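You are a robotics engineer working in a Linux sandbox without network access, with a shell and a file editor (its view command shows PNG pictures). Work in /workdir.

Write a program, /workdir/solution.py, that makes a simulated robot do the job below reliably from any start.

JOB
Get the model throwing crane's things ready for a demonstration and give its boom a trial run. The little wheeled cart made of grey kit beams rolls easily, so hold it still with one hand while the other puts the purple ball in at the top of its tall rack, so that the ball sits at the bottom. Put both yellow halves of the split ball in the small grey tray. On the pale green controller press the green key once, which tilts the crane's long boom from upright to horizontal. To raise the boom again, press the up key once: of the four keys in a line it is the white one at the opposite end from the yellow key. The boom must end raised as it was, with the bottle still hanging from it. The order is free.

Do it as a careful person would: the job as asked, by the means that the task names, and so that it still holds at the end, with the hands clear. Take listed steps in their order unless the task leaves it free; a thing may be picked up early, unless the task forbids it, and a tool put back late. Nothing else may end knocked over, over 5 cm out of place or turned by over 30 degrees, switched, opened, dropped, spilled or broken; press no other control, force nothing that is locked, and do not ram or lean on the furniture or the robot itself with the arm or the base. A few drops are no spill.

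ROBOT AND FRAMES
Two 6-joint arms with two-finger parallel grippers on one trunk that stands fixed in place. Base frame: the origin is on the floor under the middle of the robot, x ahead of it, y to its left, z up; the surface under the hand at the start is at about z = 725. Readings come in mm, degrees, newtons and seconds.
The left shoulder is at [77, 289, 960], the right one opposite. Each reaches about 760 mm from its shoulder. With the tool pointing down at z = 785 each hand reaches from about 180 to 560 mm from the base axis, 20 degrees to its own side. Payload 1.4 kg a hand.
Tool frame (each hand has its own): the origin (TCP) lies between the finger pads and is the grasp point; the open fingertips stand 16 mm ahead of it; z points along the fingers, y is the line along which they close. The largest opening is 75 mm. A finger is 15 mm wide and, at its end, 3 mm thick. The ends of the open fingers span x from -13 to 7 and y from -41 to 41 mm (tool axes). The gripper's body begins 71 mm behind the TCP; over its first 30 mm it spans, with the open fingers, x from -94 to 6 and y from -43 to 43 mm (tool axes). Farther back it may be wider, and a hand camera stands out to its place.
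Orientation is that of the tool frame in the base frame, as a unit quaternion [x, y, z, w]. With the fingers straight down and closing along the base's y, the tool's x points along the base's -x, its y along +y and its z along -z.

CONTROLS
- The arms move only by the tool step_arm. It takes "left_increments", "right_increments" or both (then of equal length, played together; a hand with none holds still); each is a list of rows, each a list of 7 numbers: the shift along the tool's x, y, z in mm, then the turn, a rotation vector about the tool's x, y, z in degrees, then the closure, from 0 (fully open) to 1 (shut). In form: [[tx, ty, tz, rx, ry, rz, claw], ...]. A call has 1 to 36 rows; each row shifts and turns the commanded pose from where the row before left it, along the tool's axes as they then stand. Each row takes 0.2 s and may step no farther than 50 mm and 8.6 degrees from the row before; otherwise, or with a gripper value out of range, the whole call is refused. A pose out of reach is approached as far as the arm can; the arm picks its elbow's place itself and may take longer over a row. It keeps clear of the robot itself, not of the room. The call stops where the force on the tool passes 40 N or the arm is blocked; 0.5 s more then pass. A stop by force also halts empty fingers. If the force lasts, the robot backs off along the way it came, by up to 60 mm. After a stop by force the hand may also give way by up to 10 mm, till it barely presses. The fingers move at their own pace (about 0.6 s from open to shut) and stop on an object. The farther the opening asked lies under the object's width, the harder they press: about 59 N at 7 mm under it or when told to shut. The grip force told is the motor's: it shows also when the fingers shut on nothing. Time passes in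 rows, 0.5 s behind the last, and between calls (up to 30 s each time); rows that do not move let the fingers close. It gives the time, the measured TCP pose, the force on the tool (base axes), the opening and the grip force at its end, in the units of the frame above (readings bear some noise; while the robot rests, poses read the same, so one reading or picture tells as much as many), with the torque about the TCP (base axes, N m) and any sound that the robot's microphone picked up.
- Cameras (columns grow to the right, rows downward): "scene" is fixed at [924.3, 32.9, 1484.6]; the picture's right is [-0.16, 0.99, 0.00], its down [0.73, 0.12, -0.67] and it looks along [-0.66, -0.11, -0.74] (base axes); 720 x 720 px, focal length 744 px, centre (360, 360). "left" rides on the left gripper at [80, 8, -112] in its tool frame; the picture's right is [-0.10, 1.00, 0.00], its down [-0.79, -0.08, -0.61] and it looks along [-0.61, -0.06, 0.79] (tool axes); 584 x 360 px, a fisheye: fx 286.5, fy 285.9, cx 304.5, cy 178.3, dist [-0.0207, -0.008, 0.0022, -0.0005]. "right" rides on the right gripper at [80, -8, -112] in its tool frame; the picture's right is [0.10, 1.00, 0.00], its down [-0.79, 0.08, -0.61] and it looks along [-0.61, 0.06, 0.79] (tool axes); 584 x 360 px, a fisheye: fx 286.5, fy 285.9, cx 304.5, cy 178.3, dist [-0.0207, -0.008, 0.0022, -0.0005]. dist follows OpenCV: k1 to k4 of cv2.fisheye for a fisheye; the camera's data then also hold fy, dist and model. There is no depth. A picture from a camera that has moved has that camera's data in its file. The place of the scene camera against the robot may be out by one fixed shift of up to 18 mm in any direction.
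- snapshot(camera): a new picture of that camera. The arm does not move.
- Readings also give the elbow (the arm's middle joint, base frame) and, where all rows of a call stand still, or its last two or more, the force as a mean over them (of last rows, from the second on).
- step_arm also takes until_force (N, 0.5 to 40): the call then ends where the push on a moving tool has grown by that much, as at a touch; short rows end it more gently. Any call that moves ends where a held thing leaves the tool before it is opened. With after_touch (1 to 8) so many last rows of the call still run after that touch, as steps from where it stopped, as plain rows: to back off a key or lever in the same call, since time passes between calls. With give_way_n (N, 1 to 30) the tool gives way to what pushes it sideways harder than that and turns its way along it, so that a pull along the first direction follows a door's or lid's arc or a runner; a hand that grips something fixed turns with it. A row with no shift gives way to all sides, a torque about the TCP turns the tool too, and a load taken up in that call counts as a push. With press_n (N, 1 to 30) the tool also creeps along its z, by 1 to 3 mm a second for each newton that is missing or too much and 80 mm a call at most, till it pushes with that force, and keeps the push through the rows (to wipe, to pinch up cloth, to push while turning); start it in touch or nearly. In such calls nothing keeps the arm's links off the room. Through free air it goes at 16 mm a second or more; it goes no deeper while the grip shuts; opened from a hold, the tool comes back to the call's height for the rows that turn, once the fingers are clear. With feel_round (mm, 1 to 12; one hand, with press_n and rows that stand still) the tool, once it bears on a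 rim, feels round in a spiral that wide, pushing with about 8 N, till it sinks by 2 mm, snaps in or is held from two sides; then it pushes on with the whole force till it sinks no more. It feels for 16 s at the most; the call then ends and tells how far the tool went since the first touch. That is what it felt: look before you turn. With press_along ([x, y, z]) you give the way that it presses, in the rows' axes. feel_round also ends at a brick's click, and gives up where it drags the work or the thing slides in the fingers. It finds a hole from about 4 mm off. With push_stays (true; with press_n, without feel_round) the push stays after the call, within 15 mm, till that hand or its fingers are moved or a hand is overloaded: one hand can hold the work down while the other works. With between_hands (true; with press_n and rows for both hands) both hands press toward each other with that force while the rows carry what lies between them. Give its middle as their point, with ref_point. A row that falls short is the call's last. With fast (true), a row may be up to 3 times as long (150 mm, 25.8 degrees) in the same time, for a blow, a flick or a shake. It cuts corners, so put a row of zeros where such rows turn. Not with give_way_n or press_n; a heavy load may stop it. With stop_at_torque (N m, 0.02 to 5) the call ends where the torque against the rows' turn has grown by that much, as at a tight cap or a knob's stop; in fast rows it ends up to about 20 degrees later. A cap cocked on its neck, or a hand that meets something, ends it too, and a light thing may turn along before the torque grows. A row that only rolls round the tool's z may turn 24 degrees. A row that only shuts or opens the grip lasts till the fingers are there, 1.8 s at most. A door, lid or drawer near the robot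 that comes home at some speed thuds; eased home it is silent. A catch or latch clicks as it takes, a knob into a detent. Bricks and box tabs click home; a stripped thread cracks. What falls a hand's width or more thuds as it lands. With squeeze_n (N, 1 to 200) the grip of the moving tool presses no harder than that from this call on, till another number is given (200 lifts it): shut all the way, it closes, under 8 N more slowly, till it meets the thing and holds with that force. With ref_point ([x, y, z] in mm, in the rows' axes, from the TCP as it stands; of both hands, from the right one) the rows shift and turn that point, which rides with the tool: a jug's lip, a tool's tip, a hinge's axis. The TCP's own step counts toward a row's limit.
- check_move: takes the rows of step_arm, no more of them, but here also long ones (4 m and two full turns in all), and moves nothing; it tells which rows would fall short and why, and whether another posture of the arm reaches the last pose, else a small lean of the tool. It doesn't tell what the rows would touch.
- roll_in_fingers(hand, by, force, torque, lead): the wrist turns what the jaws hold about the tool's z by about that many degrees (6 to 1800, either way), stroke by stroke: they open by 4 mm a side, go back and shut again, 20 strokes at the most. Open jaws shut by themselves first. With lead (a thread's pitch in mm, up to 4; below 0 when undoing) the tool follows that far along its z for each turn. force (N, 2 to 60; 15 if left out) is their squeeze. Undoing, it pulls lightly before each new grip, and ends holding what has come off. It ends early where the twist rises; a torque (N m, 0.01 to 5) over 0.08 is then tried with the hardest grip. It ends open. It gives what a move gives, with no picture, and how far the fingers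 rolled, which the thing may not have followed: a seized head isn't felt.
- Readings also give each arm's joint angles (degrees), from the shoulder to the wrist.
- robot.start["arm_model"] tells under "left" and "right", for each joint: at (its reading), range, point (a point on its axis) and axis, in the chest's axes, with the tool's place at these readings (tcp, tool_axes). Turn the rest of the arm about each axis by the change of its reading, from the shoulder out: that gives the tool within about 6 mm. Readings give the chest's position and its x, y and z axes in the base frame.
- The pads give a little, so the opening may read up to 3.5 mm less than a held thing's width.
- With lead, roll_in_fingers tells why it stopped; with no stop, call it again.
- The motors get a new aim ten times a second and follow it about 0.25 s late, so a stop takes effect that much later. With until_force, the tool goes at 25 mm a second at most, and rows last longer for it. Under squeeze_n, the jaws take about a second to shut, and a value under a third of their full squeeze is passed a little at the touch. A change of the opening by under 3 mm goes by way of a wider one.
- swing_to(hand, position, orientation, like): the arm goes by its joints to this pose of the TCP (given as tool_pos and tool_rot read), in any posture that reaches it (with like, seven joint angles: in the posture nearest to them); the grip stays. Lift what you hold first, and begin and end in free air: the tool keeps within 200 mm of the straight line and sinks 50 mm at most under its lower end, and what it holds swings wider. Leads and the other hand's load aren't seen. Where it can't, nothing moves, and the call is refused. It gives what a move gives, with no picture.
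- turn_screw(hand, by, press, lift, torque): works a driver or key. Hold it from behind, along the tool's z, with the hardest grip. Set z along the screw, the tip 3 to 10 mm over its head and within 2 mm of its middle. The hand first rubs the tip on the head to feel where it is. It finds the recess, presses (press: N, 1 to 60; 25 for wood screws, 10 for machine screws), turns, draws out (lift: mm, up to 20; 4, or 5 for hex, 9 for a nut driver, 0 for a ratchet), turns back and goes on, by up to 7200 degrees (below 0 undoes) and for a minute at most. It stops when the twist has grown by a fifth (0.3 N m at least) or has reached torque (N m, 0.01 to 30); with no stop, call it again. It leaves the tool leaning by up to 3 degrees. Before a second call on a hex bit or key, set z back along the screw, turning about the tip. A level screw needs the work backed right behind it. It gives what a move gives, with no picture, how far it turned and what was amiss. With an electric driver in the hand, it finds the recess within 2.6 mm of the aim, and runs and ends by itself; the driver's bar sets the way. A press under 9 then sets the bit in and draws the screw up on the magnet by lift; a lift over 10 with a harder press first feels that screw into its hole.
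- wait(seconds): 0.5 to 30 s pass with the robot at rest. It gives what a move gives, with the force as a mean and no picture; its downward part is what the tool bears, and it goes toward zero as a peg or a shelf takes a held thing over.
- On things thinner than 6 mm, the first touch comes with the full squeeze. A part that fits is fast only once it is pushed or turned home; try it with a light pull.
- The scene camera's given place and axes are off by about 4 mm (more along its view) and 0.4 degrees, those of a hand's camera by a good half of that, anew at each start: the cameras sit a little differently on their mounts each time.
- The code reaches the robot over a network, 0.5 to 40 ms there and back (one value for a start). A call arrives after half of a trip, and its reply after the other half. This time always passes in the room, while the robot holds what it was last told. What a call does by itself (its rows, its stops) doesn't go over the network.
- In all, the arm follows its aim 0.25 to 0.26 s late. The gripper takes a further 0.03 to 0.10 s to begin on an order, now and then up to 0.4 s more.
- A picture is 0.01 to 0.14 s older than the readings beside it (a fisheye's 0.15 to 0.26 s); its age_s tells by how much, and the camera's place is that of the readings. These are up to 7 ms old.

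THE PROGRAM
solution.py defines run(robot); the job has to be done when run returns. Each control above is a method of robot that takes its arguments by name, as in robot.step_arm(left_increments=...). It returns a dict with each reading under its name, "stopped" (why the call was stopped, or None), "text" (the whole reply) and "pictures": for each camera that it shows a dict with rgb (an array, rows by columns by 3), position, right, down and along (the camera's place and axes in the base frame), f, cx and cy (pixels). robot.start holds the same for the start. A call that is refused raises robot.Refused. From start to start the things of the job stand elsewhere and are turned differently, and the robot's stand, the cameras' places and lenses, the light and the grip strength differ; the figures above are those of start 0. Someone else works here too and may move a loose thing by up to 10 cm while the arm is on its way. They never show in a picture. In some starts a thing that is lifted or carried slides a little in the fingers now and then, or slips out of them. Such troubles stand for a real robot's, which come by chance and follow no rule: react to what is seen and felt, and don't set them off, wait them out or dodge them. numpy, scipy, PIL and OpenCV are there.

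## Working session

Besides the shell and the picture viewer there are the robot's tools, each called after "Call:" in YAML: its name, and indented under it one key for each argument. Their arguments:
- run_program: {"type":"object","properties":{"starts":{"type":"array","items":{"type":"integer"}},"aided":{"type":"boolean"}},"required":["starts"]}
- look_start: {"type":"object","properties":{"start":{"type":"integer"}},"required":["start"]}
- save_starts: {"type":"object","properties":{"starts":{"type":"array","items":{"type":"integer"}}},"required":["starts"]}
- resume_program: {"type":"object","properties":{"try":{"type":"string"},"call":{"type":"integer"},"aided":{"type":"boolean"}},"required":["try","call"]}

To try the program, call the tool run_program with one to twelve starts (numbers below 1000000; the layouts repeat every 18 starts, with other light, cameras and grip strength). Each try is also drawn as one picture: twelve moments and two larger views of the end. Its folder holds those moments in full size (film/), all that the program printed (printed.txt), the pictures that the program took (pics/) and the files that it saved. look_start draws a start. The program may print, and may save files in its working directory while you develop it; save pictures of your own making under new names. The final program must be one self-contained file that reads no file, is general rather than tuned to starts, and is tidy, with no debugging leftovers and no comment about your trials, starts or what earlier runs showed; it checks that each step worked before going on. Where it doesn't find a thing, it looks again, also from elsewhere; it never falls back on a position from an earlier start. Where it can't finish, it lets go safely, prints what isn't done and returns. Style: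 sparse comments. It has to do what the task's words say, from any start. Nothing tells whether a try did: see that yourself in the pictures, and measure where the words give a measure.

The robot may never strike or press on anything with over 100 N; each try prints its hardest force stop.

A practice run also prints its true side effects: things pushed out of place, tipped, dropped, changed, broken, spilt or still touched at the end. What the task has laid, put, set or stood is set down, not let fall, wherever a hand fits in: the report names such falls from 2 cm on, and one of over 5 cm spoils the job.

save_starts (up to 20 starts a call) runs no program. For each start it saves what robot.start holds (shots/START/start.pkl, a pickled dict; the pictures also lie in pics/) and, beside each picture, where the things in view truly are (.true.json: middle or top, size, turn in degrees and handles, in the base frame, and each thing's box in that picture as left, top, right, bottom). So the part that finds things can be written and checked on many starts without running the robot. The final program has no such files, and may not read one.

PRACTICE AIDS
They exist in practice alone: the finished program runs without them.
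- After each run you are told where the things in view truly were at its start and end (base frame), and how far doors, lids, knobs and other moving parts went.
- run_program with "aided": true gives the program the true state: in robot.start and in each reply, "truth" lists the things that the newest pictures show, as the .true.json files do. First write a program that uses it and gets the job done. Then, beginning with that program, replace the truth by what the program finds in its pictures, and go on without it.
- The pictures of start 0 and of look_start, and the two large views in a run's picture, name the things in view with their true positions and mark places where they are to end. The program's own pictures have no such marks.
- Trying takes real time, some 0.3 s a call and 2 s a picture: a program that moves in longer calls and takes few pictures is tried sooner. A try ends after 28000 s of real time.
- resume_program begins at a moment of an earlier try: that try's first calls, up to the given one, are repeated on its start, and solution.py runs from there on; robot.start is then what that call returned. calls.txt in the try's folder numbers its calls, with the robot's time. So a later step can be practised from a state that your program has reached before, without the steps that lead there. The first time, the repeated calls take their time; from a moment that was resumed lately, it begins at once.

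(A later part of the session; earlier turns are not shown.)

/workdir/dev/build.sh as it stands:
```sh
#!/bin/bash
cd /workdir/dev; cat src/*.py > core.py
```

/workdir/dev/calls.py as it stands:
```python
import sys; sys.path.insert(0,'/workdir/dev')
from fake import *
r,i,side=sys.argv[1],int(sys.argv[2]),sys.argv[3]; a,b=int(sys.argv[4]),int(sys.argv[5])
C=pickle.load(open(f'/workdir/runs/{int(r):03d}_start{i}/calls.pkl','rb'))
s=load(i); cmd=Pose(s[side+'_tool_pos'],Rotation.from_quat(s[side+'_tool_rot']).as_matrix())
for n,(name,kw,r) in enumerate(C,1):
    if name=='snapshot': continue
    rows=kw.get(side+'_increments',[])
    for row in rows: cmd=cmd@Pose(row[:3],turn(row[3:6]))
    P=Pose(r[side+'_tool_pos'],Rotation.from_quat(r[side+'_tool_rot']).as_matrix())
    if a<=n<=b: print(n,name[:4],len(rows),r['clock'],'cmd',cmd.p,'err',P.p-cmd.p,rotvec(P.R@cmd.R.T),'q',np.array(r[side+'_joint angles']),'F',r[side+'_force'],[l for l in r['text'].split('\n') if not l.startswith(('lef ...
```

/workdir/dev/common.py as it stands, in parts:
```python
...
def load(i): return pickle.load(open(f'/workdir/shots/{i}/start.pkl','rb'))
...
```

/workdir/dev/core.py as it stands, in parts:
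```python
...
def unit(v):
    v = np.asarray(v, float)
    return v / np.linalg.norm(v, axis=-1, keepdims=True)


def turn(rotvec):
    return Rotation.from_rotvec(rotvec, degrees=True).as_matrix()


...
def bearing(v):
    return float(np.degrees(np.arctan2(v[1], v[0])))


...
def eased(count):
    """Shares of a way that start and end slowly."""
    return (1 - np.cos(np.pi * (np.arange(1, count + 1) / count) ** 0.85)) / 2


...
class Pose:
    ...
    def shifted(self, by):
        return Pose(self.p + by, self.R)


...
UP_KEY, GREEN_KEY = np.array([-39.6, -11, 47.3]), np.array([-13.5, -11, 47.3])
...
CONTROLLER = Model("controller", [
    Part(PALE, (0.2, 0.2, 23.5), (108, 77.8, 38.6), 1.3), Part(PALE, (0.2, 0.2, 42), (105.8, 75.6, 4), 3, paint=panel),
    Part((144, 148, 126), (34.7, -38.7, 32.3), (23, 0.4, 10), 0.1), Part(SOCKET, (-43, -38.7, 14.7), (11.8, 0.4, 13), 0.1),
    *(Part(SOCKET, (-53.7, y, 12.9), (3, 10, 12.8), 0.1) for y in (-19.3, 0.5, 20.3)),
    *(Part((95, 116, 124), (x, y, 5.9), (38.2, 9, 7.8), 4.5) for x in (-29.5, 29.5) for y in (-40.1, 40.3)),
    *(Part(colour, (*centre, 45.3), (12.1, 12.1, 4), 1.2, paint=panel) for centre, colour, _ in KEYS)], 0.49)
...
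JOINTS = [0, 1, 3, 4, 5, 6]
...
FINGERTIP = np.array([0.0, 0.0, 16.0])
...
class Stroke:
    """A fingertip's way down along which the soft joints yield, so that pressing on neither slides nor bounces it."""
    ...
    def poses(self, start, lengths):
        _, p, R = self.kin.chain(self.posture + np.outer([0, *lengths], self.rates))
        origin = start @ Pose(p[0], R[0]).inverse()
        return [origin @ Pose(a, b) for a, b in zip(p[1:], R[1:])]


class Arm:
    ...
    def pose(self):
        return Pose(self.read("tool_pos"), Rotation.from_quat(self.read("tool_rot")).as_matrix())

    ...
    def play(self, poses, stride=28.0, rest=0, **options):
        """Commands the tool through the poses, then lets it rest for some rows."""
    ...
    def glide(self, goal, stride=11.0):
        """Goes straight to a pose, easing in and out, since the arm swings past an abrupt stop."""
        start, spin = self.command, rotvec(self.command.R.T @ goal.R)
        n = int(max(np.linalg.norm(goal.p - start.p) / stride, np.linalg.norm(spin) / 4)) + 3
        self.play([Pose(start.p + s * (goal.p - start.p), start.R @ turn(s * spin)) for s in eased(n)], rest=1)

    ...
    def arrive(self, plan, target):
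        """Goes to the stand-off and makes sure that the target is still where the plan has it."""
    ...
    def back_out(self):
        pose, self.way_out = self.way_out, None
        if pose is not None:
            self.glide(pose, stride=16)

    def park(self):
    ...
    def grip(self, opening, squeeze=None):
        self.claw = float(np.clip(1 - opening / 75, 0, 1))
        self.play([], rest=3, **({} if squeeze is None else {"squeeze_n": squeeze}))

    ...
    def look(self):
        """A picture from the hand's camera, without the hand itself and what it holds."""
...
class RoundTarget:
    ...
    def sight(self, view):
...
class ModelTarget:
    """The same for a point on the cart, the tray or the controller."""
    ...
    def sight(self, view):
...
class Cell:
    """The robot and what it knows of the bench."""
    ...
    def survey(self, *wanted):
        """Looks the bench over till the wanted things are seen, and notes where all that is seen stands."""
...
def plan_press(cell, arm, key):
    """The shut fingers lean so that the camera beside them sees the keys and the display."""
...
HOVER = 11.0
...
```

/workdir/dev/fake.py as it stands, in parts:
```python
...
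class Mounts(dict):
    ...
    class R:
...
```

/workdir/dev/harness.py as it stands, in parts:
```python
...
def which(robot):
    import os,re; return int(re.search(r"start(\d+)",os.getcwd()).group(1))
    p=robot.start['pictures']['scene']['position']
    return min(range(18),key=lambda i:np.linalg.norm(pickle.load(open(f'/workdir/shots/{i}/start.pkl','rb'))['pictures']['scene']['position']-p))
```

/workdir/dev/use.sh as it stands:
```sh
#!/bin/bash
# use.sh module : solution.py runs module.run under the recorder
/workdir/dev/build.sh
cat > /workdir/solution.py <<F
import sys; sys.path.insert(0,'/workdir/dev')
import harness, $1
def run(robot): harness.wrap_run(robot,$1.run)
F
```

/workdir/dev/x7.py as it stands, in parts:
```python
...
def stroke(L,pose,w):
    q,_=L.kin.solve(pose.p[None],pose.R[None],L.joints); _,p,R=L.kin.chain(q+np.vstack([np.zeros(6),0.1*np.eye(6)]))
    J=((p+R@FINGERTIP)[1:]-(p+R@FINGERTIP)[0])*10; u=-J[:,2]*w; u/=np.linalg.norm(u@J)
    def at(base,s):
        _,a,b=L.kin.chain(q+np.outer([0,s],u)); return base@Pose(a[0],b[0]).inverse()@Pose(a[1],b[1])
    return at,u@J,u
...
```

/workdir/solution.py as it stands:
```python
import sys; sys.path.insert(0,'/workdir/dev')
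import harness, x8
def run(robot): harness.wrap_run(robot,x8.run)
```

```bash
cd /workdir/dev; sed -i "s/^s=load(i); /s=pickle.load(open(f'\/workdir\/runs\/{int(r):03d}_start{i}\/log.pkl','rb'))[0]['state']; /" calls.py; python calls.py 29 313 left 128 156 | cut -c1-220; python - <<'E'
import pickle
C=pickle.load(open('/workdir/runs/029_start313/calls.pkl','rb'))
import numpy as np; np.set_printoptions(precision=2,suppress=True,linewidth=200)
print(np.array(C[136][1]['left_increments'])[[0,1,-1]], len(C[136][1]['left_increments'])); print(C[136][2]['text'])
E
```

```text
128 step 3 244.0 cmd [ 230.  230. 1015.] err [-0.5 -1.3  0.2] [-0.1 -0.2 -0.1] q [ 24.1 -25.1   0.  115.4  73.   97.2  22.9] F [0.5, 0.1, 0.2] []
129 step 25 249.6 cmd [584.6  -7.8 866.1] err [-1.4  1.2  4.9] [-0.5  0.1  0.4] q [ 37.1  52.6   0.   64.1  27.3 100.  -75.7] F [-2.2, 2.5, 0.1] []
131 step 7 252.4 cmd [617.3 -35.9 861.1] err [0.9 0.2 7.8] [-0.4 -0.4  0.2] q [ 37.3  60.9   0.   52.8  23.5 100.3 -75.8] F [-1.8, 1.9, 1.0] []
132 step 15 255.9 cmd [601.  -23.4 811.4] err [ 1.2 -1.4  9. ] [-0.7 -0.6  0.1] q [ 37.4  63.4   0.   55.6  24.4 100.3 -75.8] F [-4.3, 3.4, 0.7] []
134 step 7 258.1 cmd [613.6 -31.9 849.2] err [ -3.    2.1 -11.8] [0.8 1.1 0.2] q [ 37.4  61.6   0.   57.5  20.  100.4 -75.9] F [3.6, -1.7, -1.0] []
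135 step 15 261.7 cmd [597.3 -19.4 799.5] err [-0.2 -0.6  6.5] [-0.5 -0.5  0.1] q [ 37.4  62.9   0.   60.1  20.6 100.3 -75.8] F [-4.4, 3.4, 0.8] []
137 step 24 267.3 cmd [586.5 -11.1 772.4] err [ 8.4 -6.8 23.5] [-1.9 -2.9  0.2] q [ 37.4  63.8   0.   60.1  20.6 100.6 -75.9] F [-3.2, 1.6, 3.7] ['heard: click, click, click']
138 step 9 269.7 cmd [613.6 -31.9 849.2] err [ -3.9   2.2 -12.4] [1.1 1.1 0.1] q [ 37.4  61.6   0.   57.7  20.  100.6 -76. ] F [-0.3, 0.6, -1.7] []
139 wait 0 274.2 cmd [613.6 -31.9 849.2] err [ -3.6   2.3 -11.5] [1.  1.  0.1] q [ 37.4  61.6   0.   57.6  20.  100.6 -76. ] F [2.0, -2.0, -1.6] []
141 wait 0 277.9 cmd [613.6 -31.9 849.2] err [ -3.5   2.2 -11.2] [1.  1.  0.1] q [ 37.4  61.5   0.   57.6  20.1 100.6 -76. ] F [1.1, -0.8, -1.1] []
143 step 3 289.6 cmd [613.6 -31.9 849.2] err [ -3.2   2.  -10. ] [0.9 0.9 0.1] q [ 37.4  61.5   0.   57.5  20.  100.6 -76. ] F [1.5, -1.3, -1.5] []
144 step 17 294.3 cmd [593.7  12.9 863.6] err [-2.9 -2.5 -8.5] [ 0.2  0.4 -0.6] q [ 36.7  52.3   0.   71.7  15.9 105.6 -72.4] F [5.4, -3.9, -1.1] []
146 step 6 296.9 cmd [596.7  12.3 888.7] err [ -4.2   0.3 -12.9] [ 0.6  1.1 -0.4] q [ 36.5  51.2   0.   68.4  21.1 105.6 -72.4] F [-0.5, 0.1, -2.9] []
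148 step 8 299.4 cmd [630.4  -8.9 860.8] err [-3.4 -1.8  7.2] [-0.1 -0.  -0.2] q [ 36.3  58.1   0.   61.8  12.8 105.8 -72.5] F [-3.4, 1.8, 1.9] []
149 step 15 302.9 cmd [613.7   3.2 811.2] err [-0.6 -2.   7.7] [-0.4 -0.6 -0.1] q [ 36.2  61.1   0.   64.1  13.5 105.7 -72.4] F [-3.4, 1.3, 1.5] []
151 step 7 305.2 cmd [627.7  -4.8 849.6] err [ -5.    0.8 -13. ] [ 1.   1.2 -0.1] q [ 36.1  60.    0.   64.7   9.8 105.8 -72.5] F [6.6, -6.4, -2.7] []
152 step 15 308.7 cmd [611.1   7.3 800. ] err [-1.  -1.4  6.3] [-0.4 -0.4 -0.1] q [ 36.   61.2   0.   67.1  10.5 105.5 -72.6] F [-4.1, 2.6, 1.5] []
154 step 25 314.6 cmd [599.3  15.9 771.2] err [ 7.5 -8.6 24.7] [-2.  -2.9 -0.2] q [ 36.   62.    0.   67.4  10.4 105.6 -72.7] F [2.1, -1.2, 3.5] ['heard: click']
155 step 9 316.9 cmd [627.7  -4.8 849.6] err [ -5.1   2.  -15. ] [1.1 1.4 0.1] q [ 36.   60.1   0.   64.8   9.8 105.8 -72.5] F [-1.3, -0.5, -1.6] []
156 wait 0 321.5 cmd [627.7  -4.8 849.6] err [ -4.5   2.  -13.9] [1.  1.3 0.1] q [ 35.9  60.1   0.   64.7   9.8 105.8 -72.5] F [0.9, -0.6, -2.2] []
[[ 0.16 -1.1   0.61  0.15  0.04  0.03  1.  ]
 [ 0.16 -1.1   0.61  0.15  0.04  0.03  1.  ]
 [ 0.16 -1.09  0.61  0.15  0.04  0.03  1.  ]] 24
clock: 267.3
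left_tool_pos: [594.9, -17.9, 795.9]
left_tool_rot: [0.777, 0.545, 0.184, 0.257]
left_force: [-3.2, 1.6, 3.7]
left_wrist_torque: [-0.05, 0.04, -0.01]
left_gripper_width: 0.0
left_finger_force: 11.1
left_joint angles: [37.4, 63.8, 0.0, 60.1, 20.6, 100.6, -75.9]
left_elbow: [266.7, 143.1, 1076.5]
right_tool_pos: [230.8, -229.1, 1016.0]
right_tool_rot: [0.003, 0.988, 0.004, 0.157]
right_force: [0.9, -0.8, 0.2]
right_wrist_torque: [0.05, -0.01, 0.04]
right_gripper_width: 62.1
right_finger_force: 0.1
right_joint angles: [23.4, -24.9, 0.0, 115.2, 72.9, 96.8, 22.7]
right_elbow: [-24.9, -336.2, 1198.3]
left joints allow a turn about the tool's z of: [40.0, -200.0]
chest position: [-0.2, -0.1, 959.7]
chest axes: [[1.0, 0.0, 0.0001], [0.0, 1.0, 0.0], [-0.0001, 0.0, 1.0]]
heard: click, click, click
```

```bash
cd /workdir/dev; cat > t55.py <<'E'
from fake import *
import glob,re,sys
for d in sorted(glob.glob('/workdir/runs/0[2-9]*_start*')):
    if not os.path.exists(d+'/calls.pkl') or int(d.split('/')[-1][:3])<20: continue
    C=pickle.load(open(d+'/calls.pkl','rb')); hov=[]
    last=None
    for l in open(d+'/out.txt'):
        if 'hover' in l: last=l.split()[1:]
        if 'click' in l: hov.append(last)
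    k=0
    for n,(name,kw,r) in enumerate(C):
        if 'click' in r.get('heard',''):
            prev=next(c[2] for c in C[n-1::-1] if 'left_tool_pos' in c[2])
            P0,P1=[Pose(x['left_tool_pos'],Rotation.from_quat(x['left_tool_rot']).as_matrix()) for x in (prev,r)]
            q0,q1=[np.array(x['left_joint angles'])[JOINTS] for x in (prev,r)]
            F=turn([0,0,bearing(P0.R[:,2])]); tip=(P1(FINGERTIP)-P0(FINGERTIP))@F
            print(d.split('/')[-1][:3],d.split('start')[1].rjust(3),r['heard'].count('click'),len(kw['left_increments']),' '.join(hov[k]).ljust(15),'tip',tip,'q',q0.round().astype(int),'dq',q1-q0,'F',np.array(r['left_force'])@F); k+=1
E
python t55.py
```

```text
021  12 1 27 12.2 -0.8 1.6   tip [ -6.4   1.7 -13.5] q [ 24  61  66  18  96 -81] dq [ 0.   1.   0.3  0.4  0.1 -0.2] F [-1.6  0.6  5.2]
021  12 1 28 13.3 0.1 1.0    tip [ -6.2   2.3 -15.1] q [ 23  62  66  15 100 -77] dq [ 0.   1.1  0.9 -0.4  0.3 -0.5] F [-10.7   1.5   5.6]
021   2 1 26 10.6 0.7 1.5    tip [ -4.1  -0.5 -11. ] q [ 31  70  61  -4  94 -87] dq [ 0.   0.5  1.  -0.9  0.  -0.2] F [-2.1  0.3  3.2]
021   2 1 28 12.6 0.5 1.9    tip [ -5.    2.  -11.7] q [ 33  76  60 -20 111 -79] dq [ 0.1  0.5  1.  -0.5  0.2  0. ] F [-3.4  2.   4.6]
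021  22 1 24 7.6 -0.9 1.1    tip [-3.7  1.  -9.9] q [ 30  63  66  10  96 -82] dq [ 0.   0.6  1.  -0.9  0.  -0.4] F [-10.9   1.2   4.5]
021  22 1 29 14.8 0.9 0.9    tip [ -6.1   2.9 -15.7] q [ 29  64  65   8 101 -78] dq [ 0.   0.9  1.1 -0.5  0.1 -0.3] F [-2.6  0.5  5.3]
021  25 1 30 15.5 -1.2 1.5   tip [ -6.5   2.6 -17.7] q [ 37  63  60  21 100 -76] dq [-0.1  1.2  0.9 -0.2  0.2 -0.4] F [-4.2 -0.1  6.1]
021  25 1 24 8.0 -1.1 1.2    tip [-2.6  1.6 -9.2] q [ 37  63  64  13 109 -68] dq [ 0.   0.8  0.1 -0.1  0.1 -0.1] F [-3.5  2.2  3.4]
021  26 1 27 11.9 -0.9 0.9   tip [ -5.9   0.6 -13.1] q [ 32  63  63  13  97 -82] dq [ 0.1  0.6  1.3 -0.8  0.1  0. ] F [-1.3  0.6  4.7]
021  26 1 28 13.5 -0.1 1.0   tip [ -6.    1.9 -14.5] q [ 30  63  65   9 101 -78] dq [ 0.1  0.9  1.  -0.6  0.4 -0.3] F [-3.1 -0.3  5. ]
021  28 1 25 9.0 0.2 1.8     tip [ -4.5   1.  -11.1] q [ 31  64  62  17  96 -81] dq [0.1 0.9 0.1 0.3 0.2 0. ] F [-2.9  1.3  4.2]
021  28 1 25 9.3 1.1 1.1     tip [ -3.1   0.4 -10. ] q [ 30  65  62  11 105 -73] dq [ 0.   0.7  0.7 -0.8  0.1 -0.1] F [-2.6  1.2  3.9]
021  31 1 22 5.2 -0.9 2.6    tip [-1.6  1.  -7.3] q [ 31  66  56  21  97 -80] dq [ 0.   0.7 -0.1  0.1  0.4 -0.2] F [ 9.  -1.5  3.5]
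021  31 1 26 10.4 -0.3 3.2   tip [ -2.9   2.1 -11.5] q [ 30  64  64  10 102 -77] dq [-0.1  0.8  0.7 -0.9  0.2  0.1] F [-1.1  0.6  3.7]
021  47 1 28 13.3 -0.4 0.5   tip [ -5.2  -0.2 -14. ] q [ 31  70  60  -4  93 -87] dq [ 0.1  0.8  0.7 -0.1  0.1 -0.3] F [-6.7  1.   5. ]
021  47 1 29 13.8 0.1 0.3    tip [ -5.5   2.  -13.2] q [ 33  75  60 -19 111 -79] dq [ 0.   0.6  1.3 -0.8 -0.1 -0.2] F [-2.1  1.2  4.4]
025 100 1 26 10.9 -0.3 0.9   tip [ -4.7   1.3 -12.9] q [ 31  65  60  18  97 -81] dq [ 0.   0.9  0.6 -0.5  0.1 -0.1] F [0.6 0.6 5.1]
025 100 1 23 6.6 0.2 0.6     tip [-3.1  1.2 -8.3] q [ 29  65  61  14 101 -77] dq [ 0.1  0.2  1.7 -1.7  0.2 -0.2] F [ 2.1 -0.3  3.5]
025 101 1 24 8.5 0.4 1.5     tip [-2.9  1.2 -8.4] q [ 32  71  65 -14  99 -84] dq [ 0.   0.7  0.8 -1.1  0.  -0.3] F [-7.   1.8  4.2]
025 101 1 25 8.7 0.5 1.0     tip [-4.   1.6 -8.4] q [ 33  76  60 -19 111 -79] dq [ 0.   0.3  1.  -0.9  0.  -0.1] F [-6.6  4.3  5. ]
025 102 1 26 10.2 0.8 0.9    tip [ -4.3   1.2 -11.2] q [ 24  63  61  25  95 -81] dq [ 0.   0.7  0.8 -0.6  0.1 -0.1] F [-2.8 -1.1  4.4]
025 102 1 27 12.0 1.2 3.1    tip [ -4.3   2.6 -12.2] q [ 23  64  61  21  99 -76] dq [-0.1  0.7  1.2 -1.1  0.1 -0.2] F [-3.2  0.3  4.6]
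025 104 1 29 14.9 -0.6 1.7   tip [ -7.8   3.3 -16.9] q [ 37  62  60  21 100 -76] dq [ 0.1  1.1  0.8  0.1  0.6 -0.1] F [-10.2   2.9   6. ]
025 104 1 26 10.7 -0.2 2.3   tip [ -3.8   3.3 -12.6] q [ 36  62  62  17 105 -71] dq [ 0.   1.2 -0.1  0.2  0.7  0. ] F [-3.8  0.2  5.1]
025 105 1 26 10.8 -0.4 0.4   tip [ -2.7   0.4 -11.6] q [ 38  64  68  -4  99 -82] dq [ 0.   1.   0.3 -0.4 -0.1 -0.3] F [-8.   0.3  5.8]
025 105 1 27 11.6 -0.8 1.9   tip [-1.6  1.  -9.6] q [ 40  69  68 -18 118 -75] dq [ 0.   1.1  0.1 -0.6  0.1 -0.6] F [-0.2  0.2  3.7]
025  25 1 25 8.9 -0.6 1.3    tip [ -3.7   2.  -11.1] q [ 37  63  60  20 100 -76] dq [-0.1  0.6  1.  -0.8 -0.2 -0.7] F [-3.9  0.4  3.5]
025  25 1 28 13.1 -0.7 1.2   tip [ -5.4   2.9 -13.9] q [ 37  63  63  14 109 -68] dq [ 0.   1.1  0.3  0.5  0.4 -0.2] F [ 1.6 -2.4  4.1]
025  31 1 29 13.7 -0.5 2.9   tip [ -6.3   1.3 -15. ] q [ 31  63  62  14  97 -82] dq [0.  1.1 0.  0.9 0.1 0.1] F [-0.8 -0.4  4.8]
025  31 1 29 14.9 -0.2 1.7   tip [ -6.5   3.4 -15.8] q [ 30  64  64  10 101 -78] dq [ 0.1  1.1  1.  -0.5  0.9  0. ] F [0.  0.3 4.4]
025  54 1 26 10.3 -0.2 2.6   tip [ -2.9   1.1 -13.1] q [ 32  62  63  15  97 -81] dq [-0.1  1.3 -0.2  0.   0.  -0.1] F [-5.8  1.3  3.6]
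025  54 1 27 11.2 -0.3 0.5   tip [ -5.1   2.  -13.1] q [ 30  62  66  10 101 -78] dq [ 0.   0.8  0.6 -0.1 -0.2 -0.4] F [-3.2 -0.3  4.2]
027 102 1 26 9.8 0.0 0.5     tip [ -6.1   1.4 -11. ] q [ 24  63  62  24  95 -81] dq [ 0.   0.5  1.1 -0.3  0.1 -0.1] F [-3.7  0.2  6.1]
027 102 1 25 8.7 0.6 1.8     tip [-4.   1.9 -9.2] q [ 23  64  62  20  99 -76] dq [ 0.1  0.8  0.4  0.   0.4 -0.2] F [ 1.3 -0.7  4.6]
027 104 1 26 10.8 -1.0 1.9   tip [ -5.    3.2 -12.5] q [ 37  62  60  20 100 -76] dq [ 0.   0.9  0.6  0.1  0.3 -0.2] F [ 0.9 -0.3  4.3]
027 104 1 26 10.0 -0.7 3.1   tip [ -3.9   1.3 -11.3] q [ 36  60  68  10 106 -73] dq [ 0.   1.   0.2  0.   0.2 -0.1] F [-7.4  1.9  4.4]
027 105 1 25 9.4 0.6 1.2     tip [-2.5 -0.1 -9.6] q [ 38  65  64   3  99 -82] dq [ 0.   0.8  0.4 -0.5  0.  -0.3] F [-3.8  0.   4.3]
027 105 1 29 14.8 -0.6 0.6   tip [ -4.9   3.3 -13.6] q [ 40  69  65 -12 117 -73] dq [ 0.   0.8  1.3 -1.3  0.2 -0.3] F [-2.5  1.9  4.6]
027 106 1 26 10.8 0.2 1.3    tip [ -4.5   0.4 -12.2] q [ 31  62  66  12  97 -82] dq [ 0.1  0.9  0.7 -0.5  0.1 -0.1] F [-3.   0.2  4.6]
027 106 1 24 8.2 0.1 2.0     tip [ -3.2   1.5 -10. ] q [ 30  62  67   8 101 -78] dq [ 0.   0.8  0.3 -0.1  0.   0. ] F [-5.5  0.4  4.9]
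027  54 1 24 8.1 -0.9 1.7    tip [ -2.3   1.2 -11.3] q [ 32  62  64  14  97 -81] dq [-0.1  0.7  1.  -1.5  0.1 -0.1] F [-6.4  1.7  5.4]
027  54 1 25 9.0 0.4 0.9     tip [ -3.9   1.3 -11.3] q [ 30  62  66  10 102 -77] dq [ 0.   0.7  0.8 -0.6  0.1 -0.1] F [ 0.2 -1.   3.7]
029 306 1 29 13.9 -0.5 2.3   tip [ -5.5   1.2 -16. ] q [ 32  62  63  14  97 -81] dq [ 0.   1.3  0.1  0.4  0.  -0.3] F [-1.1  0.   4.1]
029 306 1 27 12.1 -0.3 1.0   tip [ -5.    1.9 -13.5] q [ 31  62  65  10 102 -77] dq [ 0.   0.9  0.8 -0.5  0.3 -0.1] F [ 1.1 -0.7  3.9]
029 307 1 29 14.0 -1.0 1.1   tip [ -4.9   0.8 -14.8] q [ 34  68  64  -7  99 -83] dq [ 0.1  0.9  1.  -0.9  0.   0.1] F [-3.3  0.2  3.6]
029 307 1 26 10.9 -0.6 0.6   tip [ -2.4   2.3 -11.2] q [ 34  72  65 -20 111 -79] dq [-0.1  1.1  0.2 -0.9  0.1 -0.4] F [-8.3  2.2  7. ]
029 308 1 26 10.5 1.2 1.5    tip [ -3.6   0.1 -10.4] q [ 31  70  61  -4  94 -87] dq [ 0.1  0.7  0.6 -0.4  0.2 -0.2] F [-1.9  0.2  3.9]
029 308 1 27 12.1 1.1 1.5    tip [ -5.2   0.5 -11.4] q [ 33  76  59 -18 111 -79] dq [ 0.1  0.5  1.8 -2.2  0.1 -0.6] F [-5.1  2.6  6.4]
029 309 1 26 10.5 0.7 0.9    tip [ -4.1   1.  -12.5] q [ 30  65  64  11  96 -83] dq [ 0.   0.7  1.2 -1.2  0.1 -0.4] F [-3.5 -0.3  3.4]
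029 309 1 28 12.4 0.1 0.5    tip [ -3.2   3.1 -13. ] q [ 30  68  60  10 105 -74] dq [-0.1  1.2  0.4 -0.6  0.5 -0.4] F [ 1.3 -0.8  3.4]
029 310 1 26 10.7 0.2 3.5    tip [ -5.4   0.5 -12.5] q [ 31  64  65  11  97 -82] dq [ 0.1  0.8  1.  -0.7  0.3 -0.1] F [-5.9  1.6  4.2]
029 310 1 25 9.2 0.4 0.4     tip [ -3.4   1.7 -10.1] q [ 29  64  66   7 101 -78] dq [-0.1  0.8  0.4 -0.3  0.1 -0.3] F [-0.4 -0.3  4.4]
029 311 1 24 8.4 0.3 0.4     tip [-2.3  0.7 -9.8] q [ 32  62  67  11  98 -81] dq [ 0.   0.7  1.  -1.4  0.1  0. ] F [2.7 0.2 3.4]
029 311 1 27 11.5 -0.6 0.9   tip [ -4.6   1.5 -12.1] q [ 30  62  67   7 101 -77] dq [ 0.   0.7  1.2 -1.   0.1 -0.4] F [ 3.3 -2.5  3.5]
029 312 1 28 12.5 0.8 1.0    tip [ -6.4   0.8 -14.1] q [ 26  59  66  20  97 -80] dq [ 0.2  0.9  1.  -0.4  0.4  0. ] F [-0.4 -0.4  4.4]
029 312 1 25 8.7 -0.9 3.0    tip [ -4.5   1.2 -10.9] q [ 24  62  61  23  99 -76] dq [ 0.   0.7  0.7 -0.3  0.2 -0.1] F [-6.5  1.4  3.9]
029 313 3 24 7.4 -0.7 1.4    tip [ -3.    1.4 -10.2] q [ 37  63  60  21 100 -76] dq [ 0.   0.9  0.   0.   0.3 -0.1] F [-3.6  0.4  3.7]
029 313 1 25 9.3 -1.2 1.3    tip [ -3.7   0.7 -10.6] q [ 36  61  67  10 106 -73] dq [ 0.   0.8  0.3 -0.1  0.1 -0.1] F [ 2.3 -0.7  3.5]
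029 314 1 27 11.2 -0.0 0.9   tip [ -5.2   1.9 -13.2] q [ 32  62  65  12  97 -81] dq [0.  1.  0.4 0.  0.4 0. ] F [ 3. -1.  4.]
029 314 1 24 7.4 0.5 0.5     tip [-3.3  1.6 -9.5] q [ 30  63  66  10 101 -77] dq [ 0.   0.5  1.  -1.1  0.3 -0.3] F [ 2.2 -2.   4.9]
029 315 1 22 5.4 0.4 1.5     tip [-1.5  0.2 -7.3] q [ 32  63  64  13  97 -81] dq [ 0.   0.5  0.7 -0.9  0.1 -0.3] F [-2.8  0.4  3.6]
029 315 1 27 11.1 -0.6 3.0   tip [ -3.8   1.7 -11.6] q [ 30  63  65   9 101 -77] dq [ 0.1  1.   0.5 -0.3  0.3 -0.2] F [-2.7  0.3  4.2]
```

```bash
cd /workdir; grep -h CFG runs/017*/out.txt | cut -c1-190; grep -h "CFG\|cfg" runs/018*/out.txt | cut -c1-190 | head -20; nproc; free -g | head -2
```

```text
CFG (44, 'c', 1.3) 1(2.0,-1,g9) 1(2.0,0,g10) 1(2.0,-0,g8) 1(2.0,0,g7) 1(2.0,0,g10) 1(2.0,2,g5) [640.0, 30.0] 5 [-2.8 -1.1  0. ]
CFG (44, 'c', 4) 1(2.0,-1,g12) 1(1.6,-0,g6) 1(2.0,-1,g10) 1(2.0,-3,g9) 1(1.8,-1,g9) 1(2.0,-1,g11) [640.0, 30.0] 7 [-3.8 -3.8  0. ]
CFG (44, 's', 1.2) 1(2.0,-1,g9) 1(2.0,-1,g7) 1+1(2.0,-0,g9) 1(2.0,-1,g7) 1(2.0,-0,g11) 1(1.9,-2,g5) [640.0, 30.0] 2 [-2.5  1.6  0. ]
CFG (44, 's', 4) 2(2.0,-1,g6) 2(2.0,1,g11) 1+2(2.0,1,g11) 1(2.0,-0,g7) 1+1(2.0,-1,g10) 1(2.0,-1,g10) [640.0, 30.0] 5 [-1.8  3.8 -0. ]
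CFG (44, 'w', 1) 0(-0.0,-1,g1) 0(0.2,-3,g10) 0(0.1,-3,g13) 0(0.9,-2,g8) 0(0.3,-1,g5) 0(-0.0,-2,g8) [640.0, 30.0] -1 [-4.4  4.8  0. ]
CFG (44, 'w', 3) 0(0.1,-3,g4) 0(-0.0,-4,g11) 0(0.8,-4,g12) 0(1.0,-4,g10) 0(0.6,-3,g6) 0(0.4,-4,g8) [640.0, 30.0] 0 [-4.7  5.4  0. ]
CFG (58, 'c', 1.3) 1(1.7,-1,g8) 1(2.0,-0,g10) 1(1.7,0,g8) 1(1.9,0,g8) 1(2.0,0,g12) 1(1.8,1,g7) [640.0, 30.0] 2 [-7.5  4.2  0. ]
CFG (58, 'c', 4) 1(1.8,-0,g7) 1(2.0,-1,g10) 1(2.0,-0,g10) 1(2.0,0,g8) 1(1.9,1,g11) 1(2.0,0,g7) [640.0, 30.0] 2 [-6.6  1.9  0. ]
CFG (58, 's', 1.2) 1(1.1,1,g9) 1(1.7,-0,g10) 1(1.4,0,g9) 2(1.8,1,g11) 1(1.8,-1,g8) 1(1.6,-0,g10) [640.0, 30.0] 6 [-0.9 -3.2  0. ]
CFG (58, 's', 4) 2(1.5,1,g7) 1(1.3,1,g9) 2(1.9,2,g11) 1(1.4,1,g6) 1(1.9,1,g10) 1(2.0,1,g11) [640.0, 30.0] 7 [ 0.8 -5.7  0. ]
CFG (58, 'w', 1) 1(1.3,-3,g10) 1(1.2,-2,g9) 0(0.5,-1,g7) 0(0.8,-2,g9) 1(1.3,-1,g10) 0(0.5,-1,g6) [640.0, 30.0] 3 [-1.2 -7.3  0. ]
CFG (58, 'w', 3) 1(1.3,-2,g12) 0(0.9,-2,g7) 1(1.2,-3,g8) 0(0.9,-2,g8) 1(1.2,-2,g10) 1(1.1,-2,g9) [640.0, 30.0] 5 [-0.9 -7.6  0. ]
CFG (44, 'c', 1.3) 1(2.0,1,g9) 1(2.0,2,g9) 1(2.0,-0,g9) 1(2.0,-1,g5) 1(2.0,-1,g10) 1(2.0,-0,g10) [640.0, 100.0] 10 [ 3.2 -0.4 -0. ]
CFG (44, 'c', 4) 2(1.6,-2,g7) 1(2.0,-0,g10) 1(1.5,-2,g8) 0(-0.0,-3,g8) 0(-0.0,-2,g12) 0(-0.0,-2,g8) [641.0, 100.0] 10 [ 4.  -0.9  0. ]
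CFG (44, 's', 1.2) 1(2.0,-1,g10) 0(-0.0,-3,g6) 1(2.0,3,g10) 1+1(2.0,1,g7) 1(2.0,-2,g6) 1(2.0,1,g11) [642.0, 101.0] 6 [ 1.3 -6.3  0. ]
CFG (44, 's', 4) 1(2.0,-0,g9) 1(2.0,2,g9) 1(2.0,-1,g9) 1(2.0,-0,g10) 1+0(-0.0,-4,g6) 1(2.0,1,g10) [642.0, 101.0] 4 [ 0.8 -8.3 -0. ]
CFG (44, 'w', 1) 0(0.9,0,g8) 1(0.6,-0,g11) 0(0.6,0,g6) 0(1.0,2,g10) 0(1.0,0,g8) 0(1.0,0,g8) [642.0, 101.0] 1 [-0.8 -9.6 -0. ]
CFG (44, 'w', 3) 0(0.2,-3,g9) 0(1.0,0,g9) 2(1.4,-2,g10) 0(-0.0,-4,g10) 0(-0.0,-4,g11) 0(1.0,-1,g7) [642.0, 101.0] 3 [ 0.6 -8.   0. ]
CFG (58, 'c', 1.3) 1(2.0,-2,g11) 1(2.0,-1,g9) 1(2.0,-1,g7) 1(2.0,-1,g11) 1(2.0,-1,g11) 1(2.0,-1,g8) [642.0, 101.0] 7 [ 6.5 -9.   0. ]
CFG (58, 'c', 4) 1(2.0,-0,g8) 1(2.0,0,g11) 1(2.0,1,g9) 1(2.0,-0,g8) 1(2.0,0,g11) 1(2.0,-0,g7) [642.0, 101.0] 8 [  5.2 -10.5   0. ]
CFG (58, 's', 1.2) 1(1.7,2,g7) 1(1.7,-2,g10) 1(1.9,2,g6) 1(2.0,3,g11) 1(2.0,2,g8) 1(1.5,1,g7) [643.0, 101.0] 5 [  4.7 -14.8   0. ]
CFG (58, 's', 4) 1(1.9,3,g9) 1(1.8,1,g8) 1(1.4,2,g10) 1(1.6,2,g8) 1(2.0,2,g10) 1(2.0,2,g9) [643.0, 101.0] 6 [  5.4 -16.5   0. ]
CFG (58, 'w', 1) 1(1.4,0,g8) 1(1.9,1,g11) 1(1.6,1,g6) 1(2.0,1,g8) 1(1.9,-1,g10) 1(2.0,0,g9) [643.0, 101.0] 5 [  3.8 -18.2  -0. ]
CFG (58, 'w', 3) 0(-0.0,-3,g10) 1(1.5,-0,g9) 1(1.1,-2,g11) 1(1.4,-1,g6) 1(1.8,-0,g10) 0(-0.0,-3,g10) [643.0, 101.0] 5 [  6.1 -19.4   0. ]
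2
               total        used        free      shared  buff/cache   available
Mem:               3           0           3           0           0           3
```

```bash
cd /workdir/dev; cat > x10.py <<'E'
from fake import *
import core, harness, time
CFG=[(v,w,24) for w in (2,3.2) for v in (0.85,1.3,2.0,3.0)]
BLOCKS,REPS=6,7
def run(robot):
    c=Cell(robot); c.survey('controller'); L,R=c.left,c.right; R.park(); L.grip(0,40)
    rng=np.random.default_rng(harness.which(robot)); out=[]; t0=time.time()
    clicks=lambda: c.readings.get('heard','').count('click')
    for b in range(BLOCKS):
        key,name=((GREEN_KEY,'level key'),(UP_KEY,'up key'))[b%2]
        L.park(); c.survey('controller')
        plan=plan_press(c,L,key); target=ModelTarget(CONTROLLER,c.places[CONTROLLER],key); L.arrive(plan,target)
        core.SOFTNESS=np.array([1,1,1,2,0,0]); stroke=Stroke(L,plan.goal.shifted(target.offset)); ahead=unit(plan.goal.R[:,2]*[1,1,0])
        hover=plan.goal.shifted(target.offset+1.5*ahead-HOVER*stroke.way); todo=[CFG[i] for r in range(REPS) for i in rng.permutation(len(CFG))]; n=0
        while todo and n<4*REPS*len(CFG) and time.time()-t0<3000:
            want=rng.uniform(7,14); h=hover.shifted((HOVER-want)*stroke.way)
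            L.way_out,*approach=stroke.poses(h,55*(np.r_[0,eased(14)]-1)); L.glide(L.way_out); back=clicks()
            if out and out[-1]['back'] is None: out[-1]['back']=back
            L.play(approach,rest=1); pre=clicks()
            if n%8==0 or n==1: target.sight(L.look())
            n+=1
            miss=plan.goal(FINGERTIP)+target.offset+1.5*ahead-L.pose(FINGERTIP); gap=miss[2]/stroke.way[2]; aside=miss-gap*stroke.way
            if abs(aside@ahead)<1.3 and np.linalg.norm(aside)<4 and gap<HOVER+5 and not pre:
                v,w,depth=cfg=todo.pop(); core.SOFTNESS=np.array([1,1,1,w,0,0]); s2=Stroke(L,plan.goal.shifted(target.offset))
                q0,p0=L.joints,L.pose(FINGERTIP); lag=(L.command(FINGERTIP)-p0)@stroke.way
                start=h.shifted(-(gap*(s2.way*stroke.way[2]/s2.way[2]-stroke.way))*0)
                L.play(s2.poses(h,np.linspace(0,gap+depth,min(36,int((gap+depth)/v))+1)[1:]))
                t=[x for x in c.readings['truth'] if x['name']==name]; F=turn([0,0,bearing(ahead)])
                out.append(dict(cfg=cfg,clicks=clicks(),now=t[0]['now'] if t else -1,gap=gap,aside=aside@F,dq=L.joints-q0,q=q0,tip=(L.pose(FINGERTIP)-p0)@F,lag=lag,back=None,key=b%2,at=t[0]['centre'] if t else None,way=s2.way@F))
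                hover=hover.shifted(.3*(aside+(gap-want)*stroke.way))
            else:
                if pre: print('pre click',gap)
                hover=hover.shifted(aside+(gap-want)*stroke.way)
        L.back_out(); pickle.dump(out,open('keys.pkl','wb'))
    print(len(out))
E
cat > t56.py <<'E'
from fake import *
import glob,sys,collections
O=[dict(o,start=int(f.split('start')[1].split('/')[0])) for r in sys.argv[1:] for f in glob.glob(f'/workdir/runs/{int(r):03d}_*/keys.pkl') for o in pickle.load(open(f,'rb'))]
if __name__=='__main__':
    for cfg in sorted({o['cfg'] for o in O},key=str):
        S=[o for o in O if o['cfg']==cfg]; k=np.array([o['clicks']+(o['back'] or 0) for o in S]); now=np.array([o['now'] for o in S])
        print(cfg,len(S),'miss',(k==0).sum(),'multi',(k>1).sum(),'back',sum(bool(o['back']) for o in S),'now<1.7',(now<1.7).sum(),'tipx',np.round(np.mean([o['tip'][0]-o['gap']*o['way'][0] for o in S]),1),dict(collections.Counter(o['start'] for o,n in zip(S,k) if n>1)))
E
./use.sh x10
```

```text
(no output)
```

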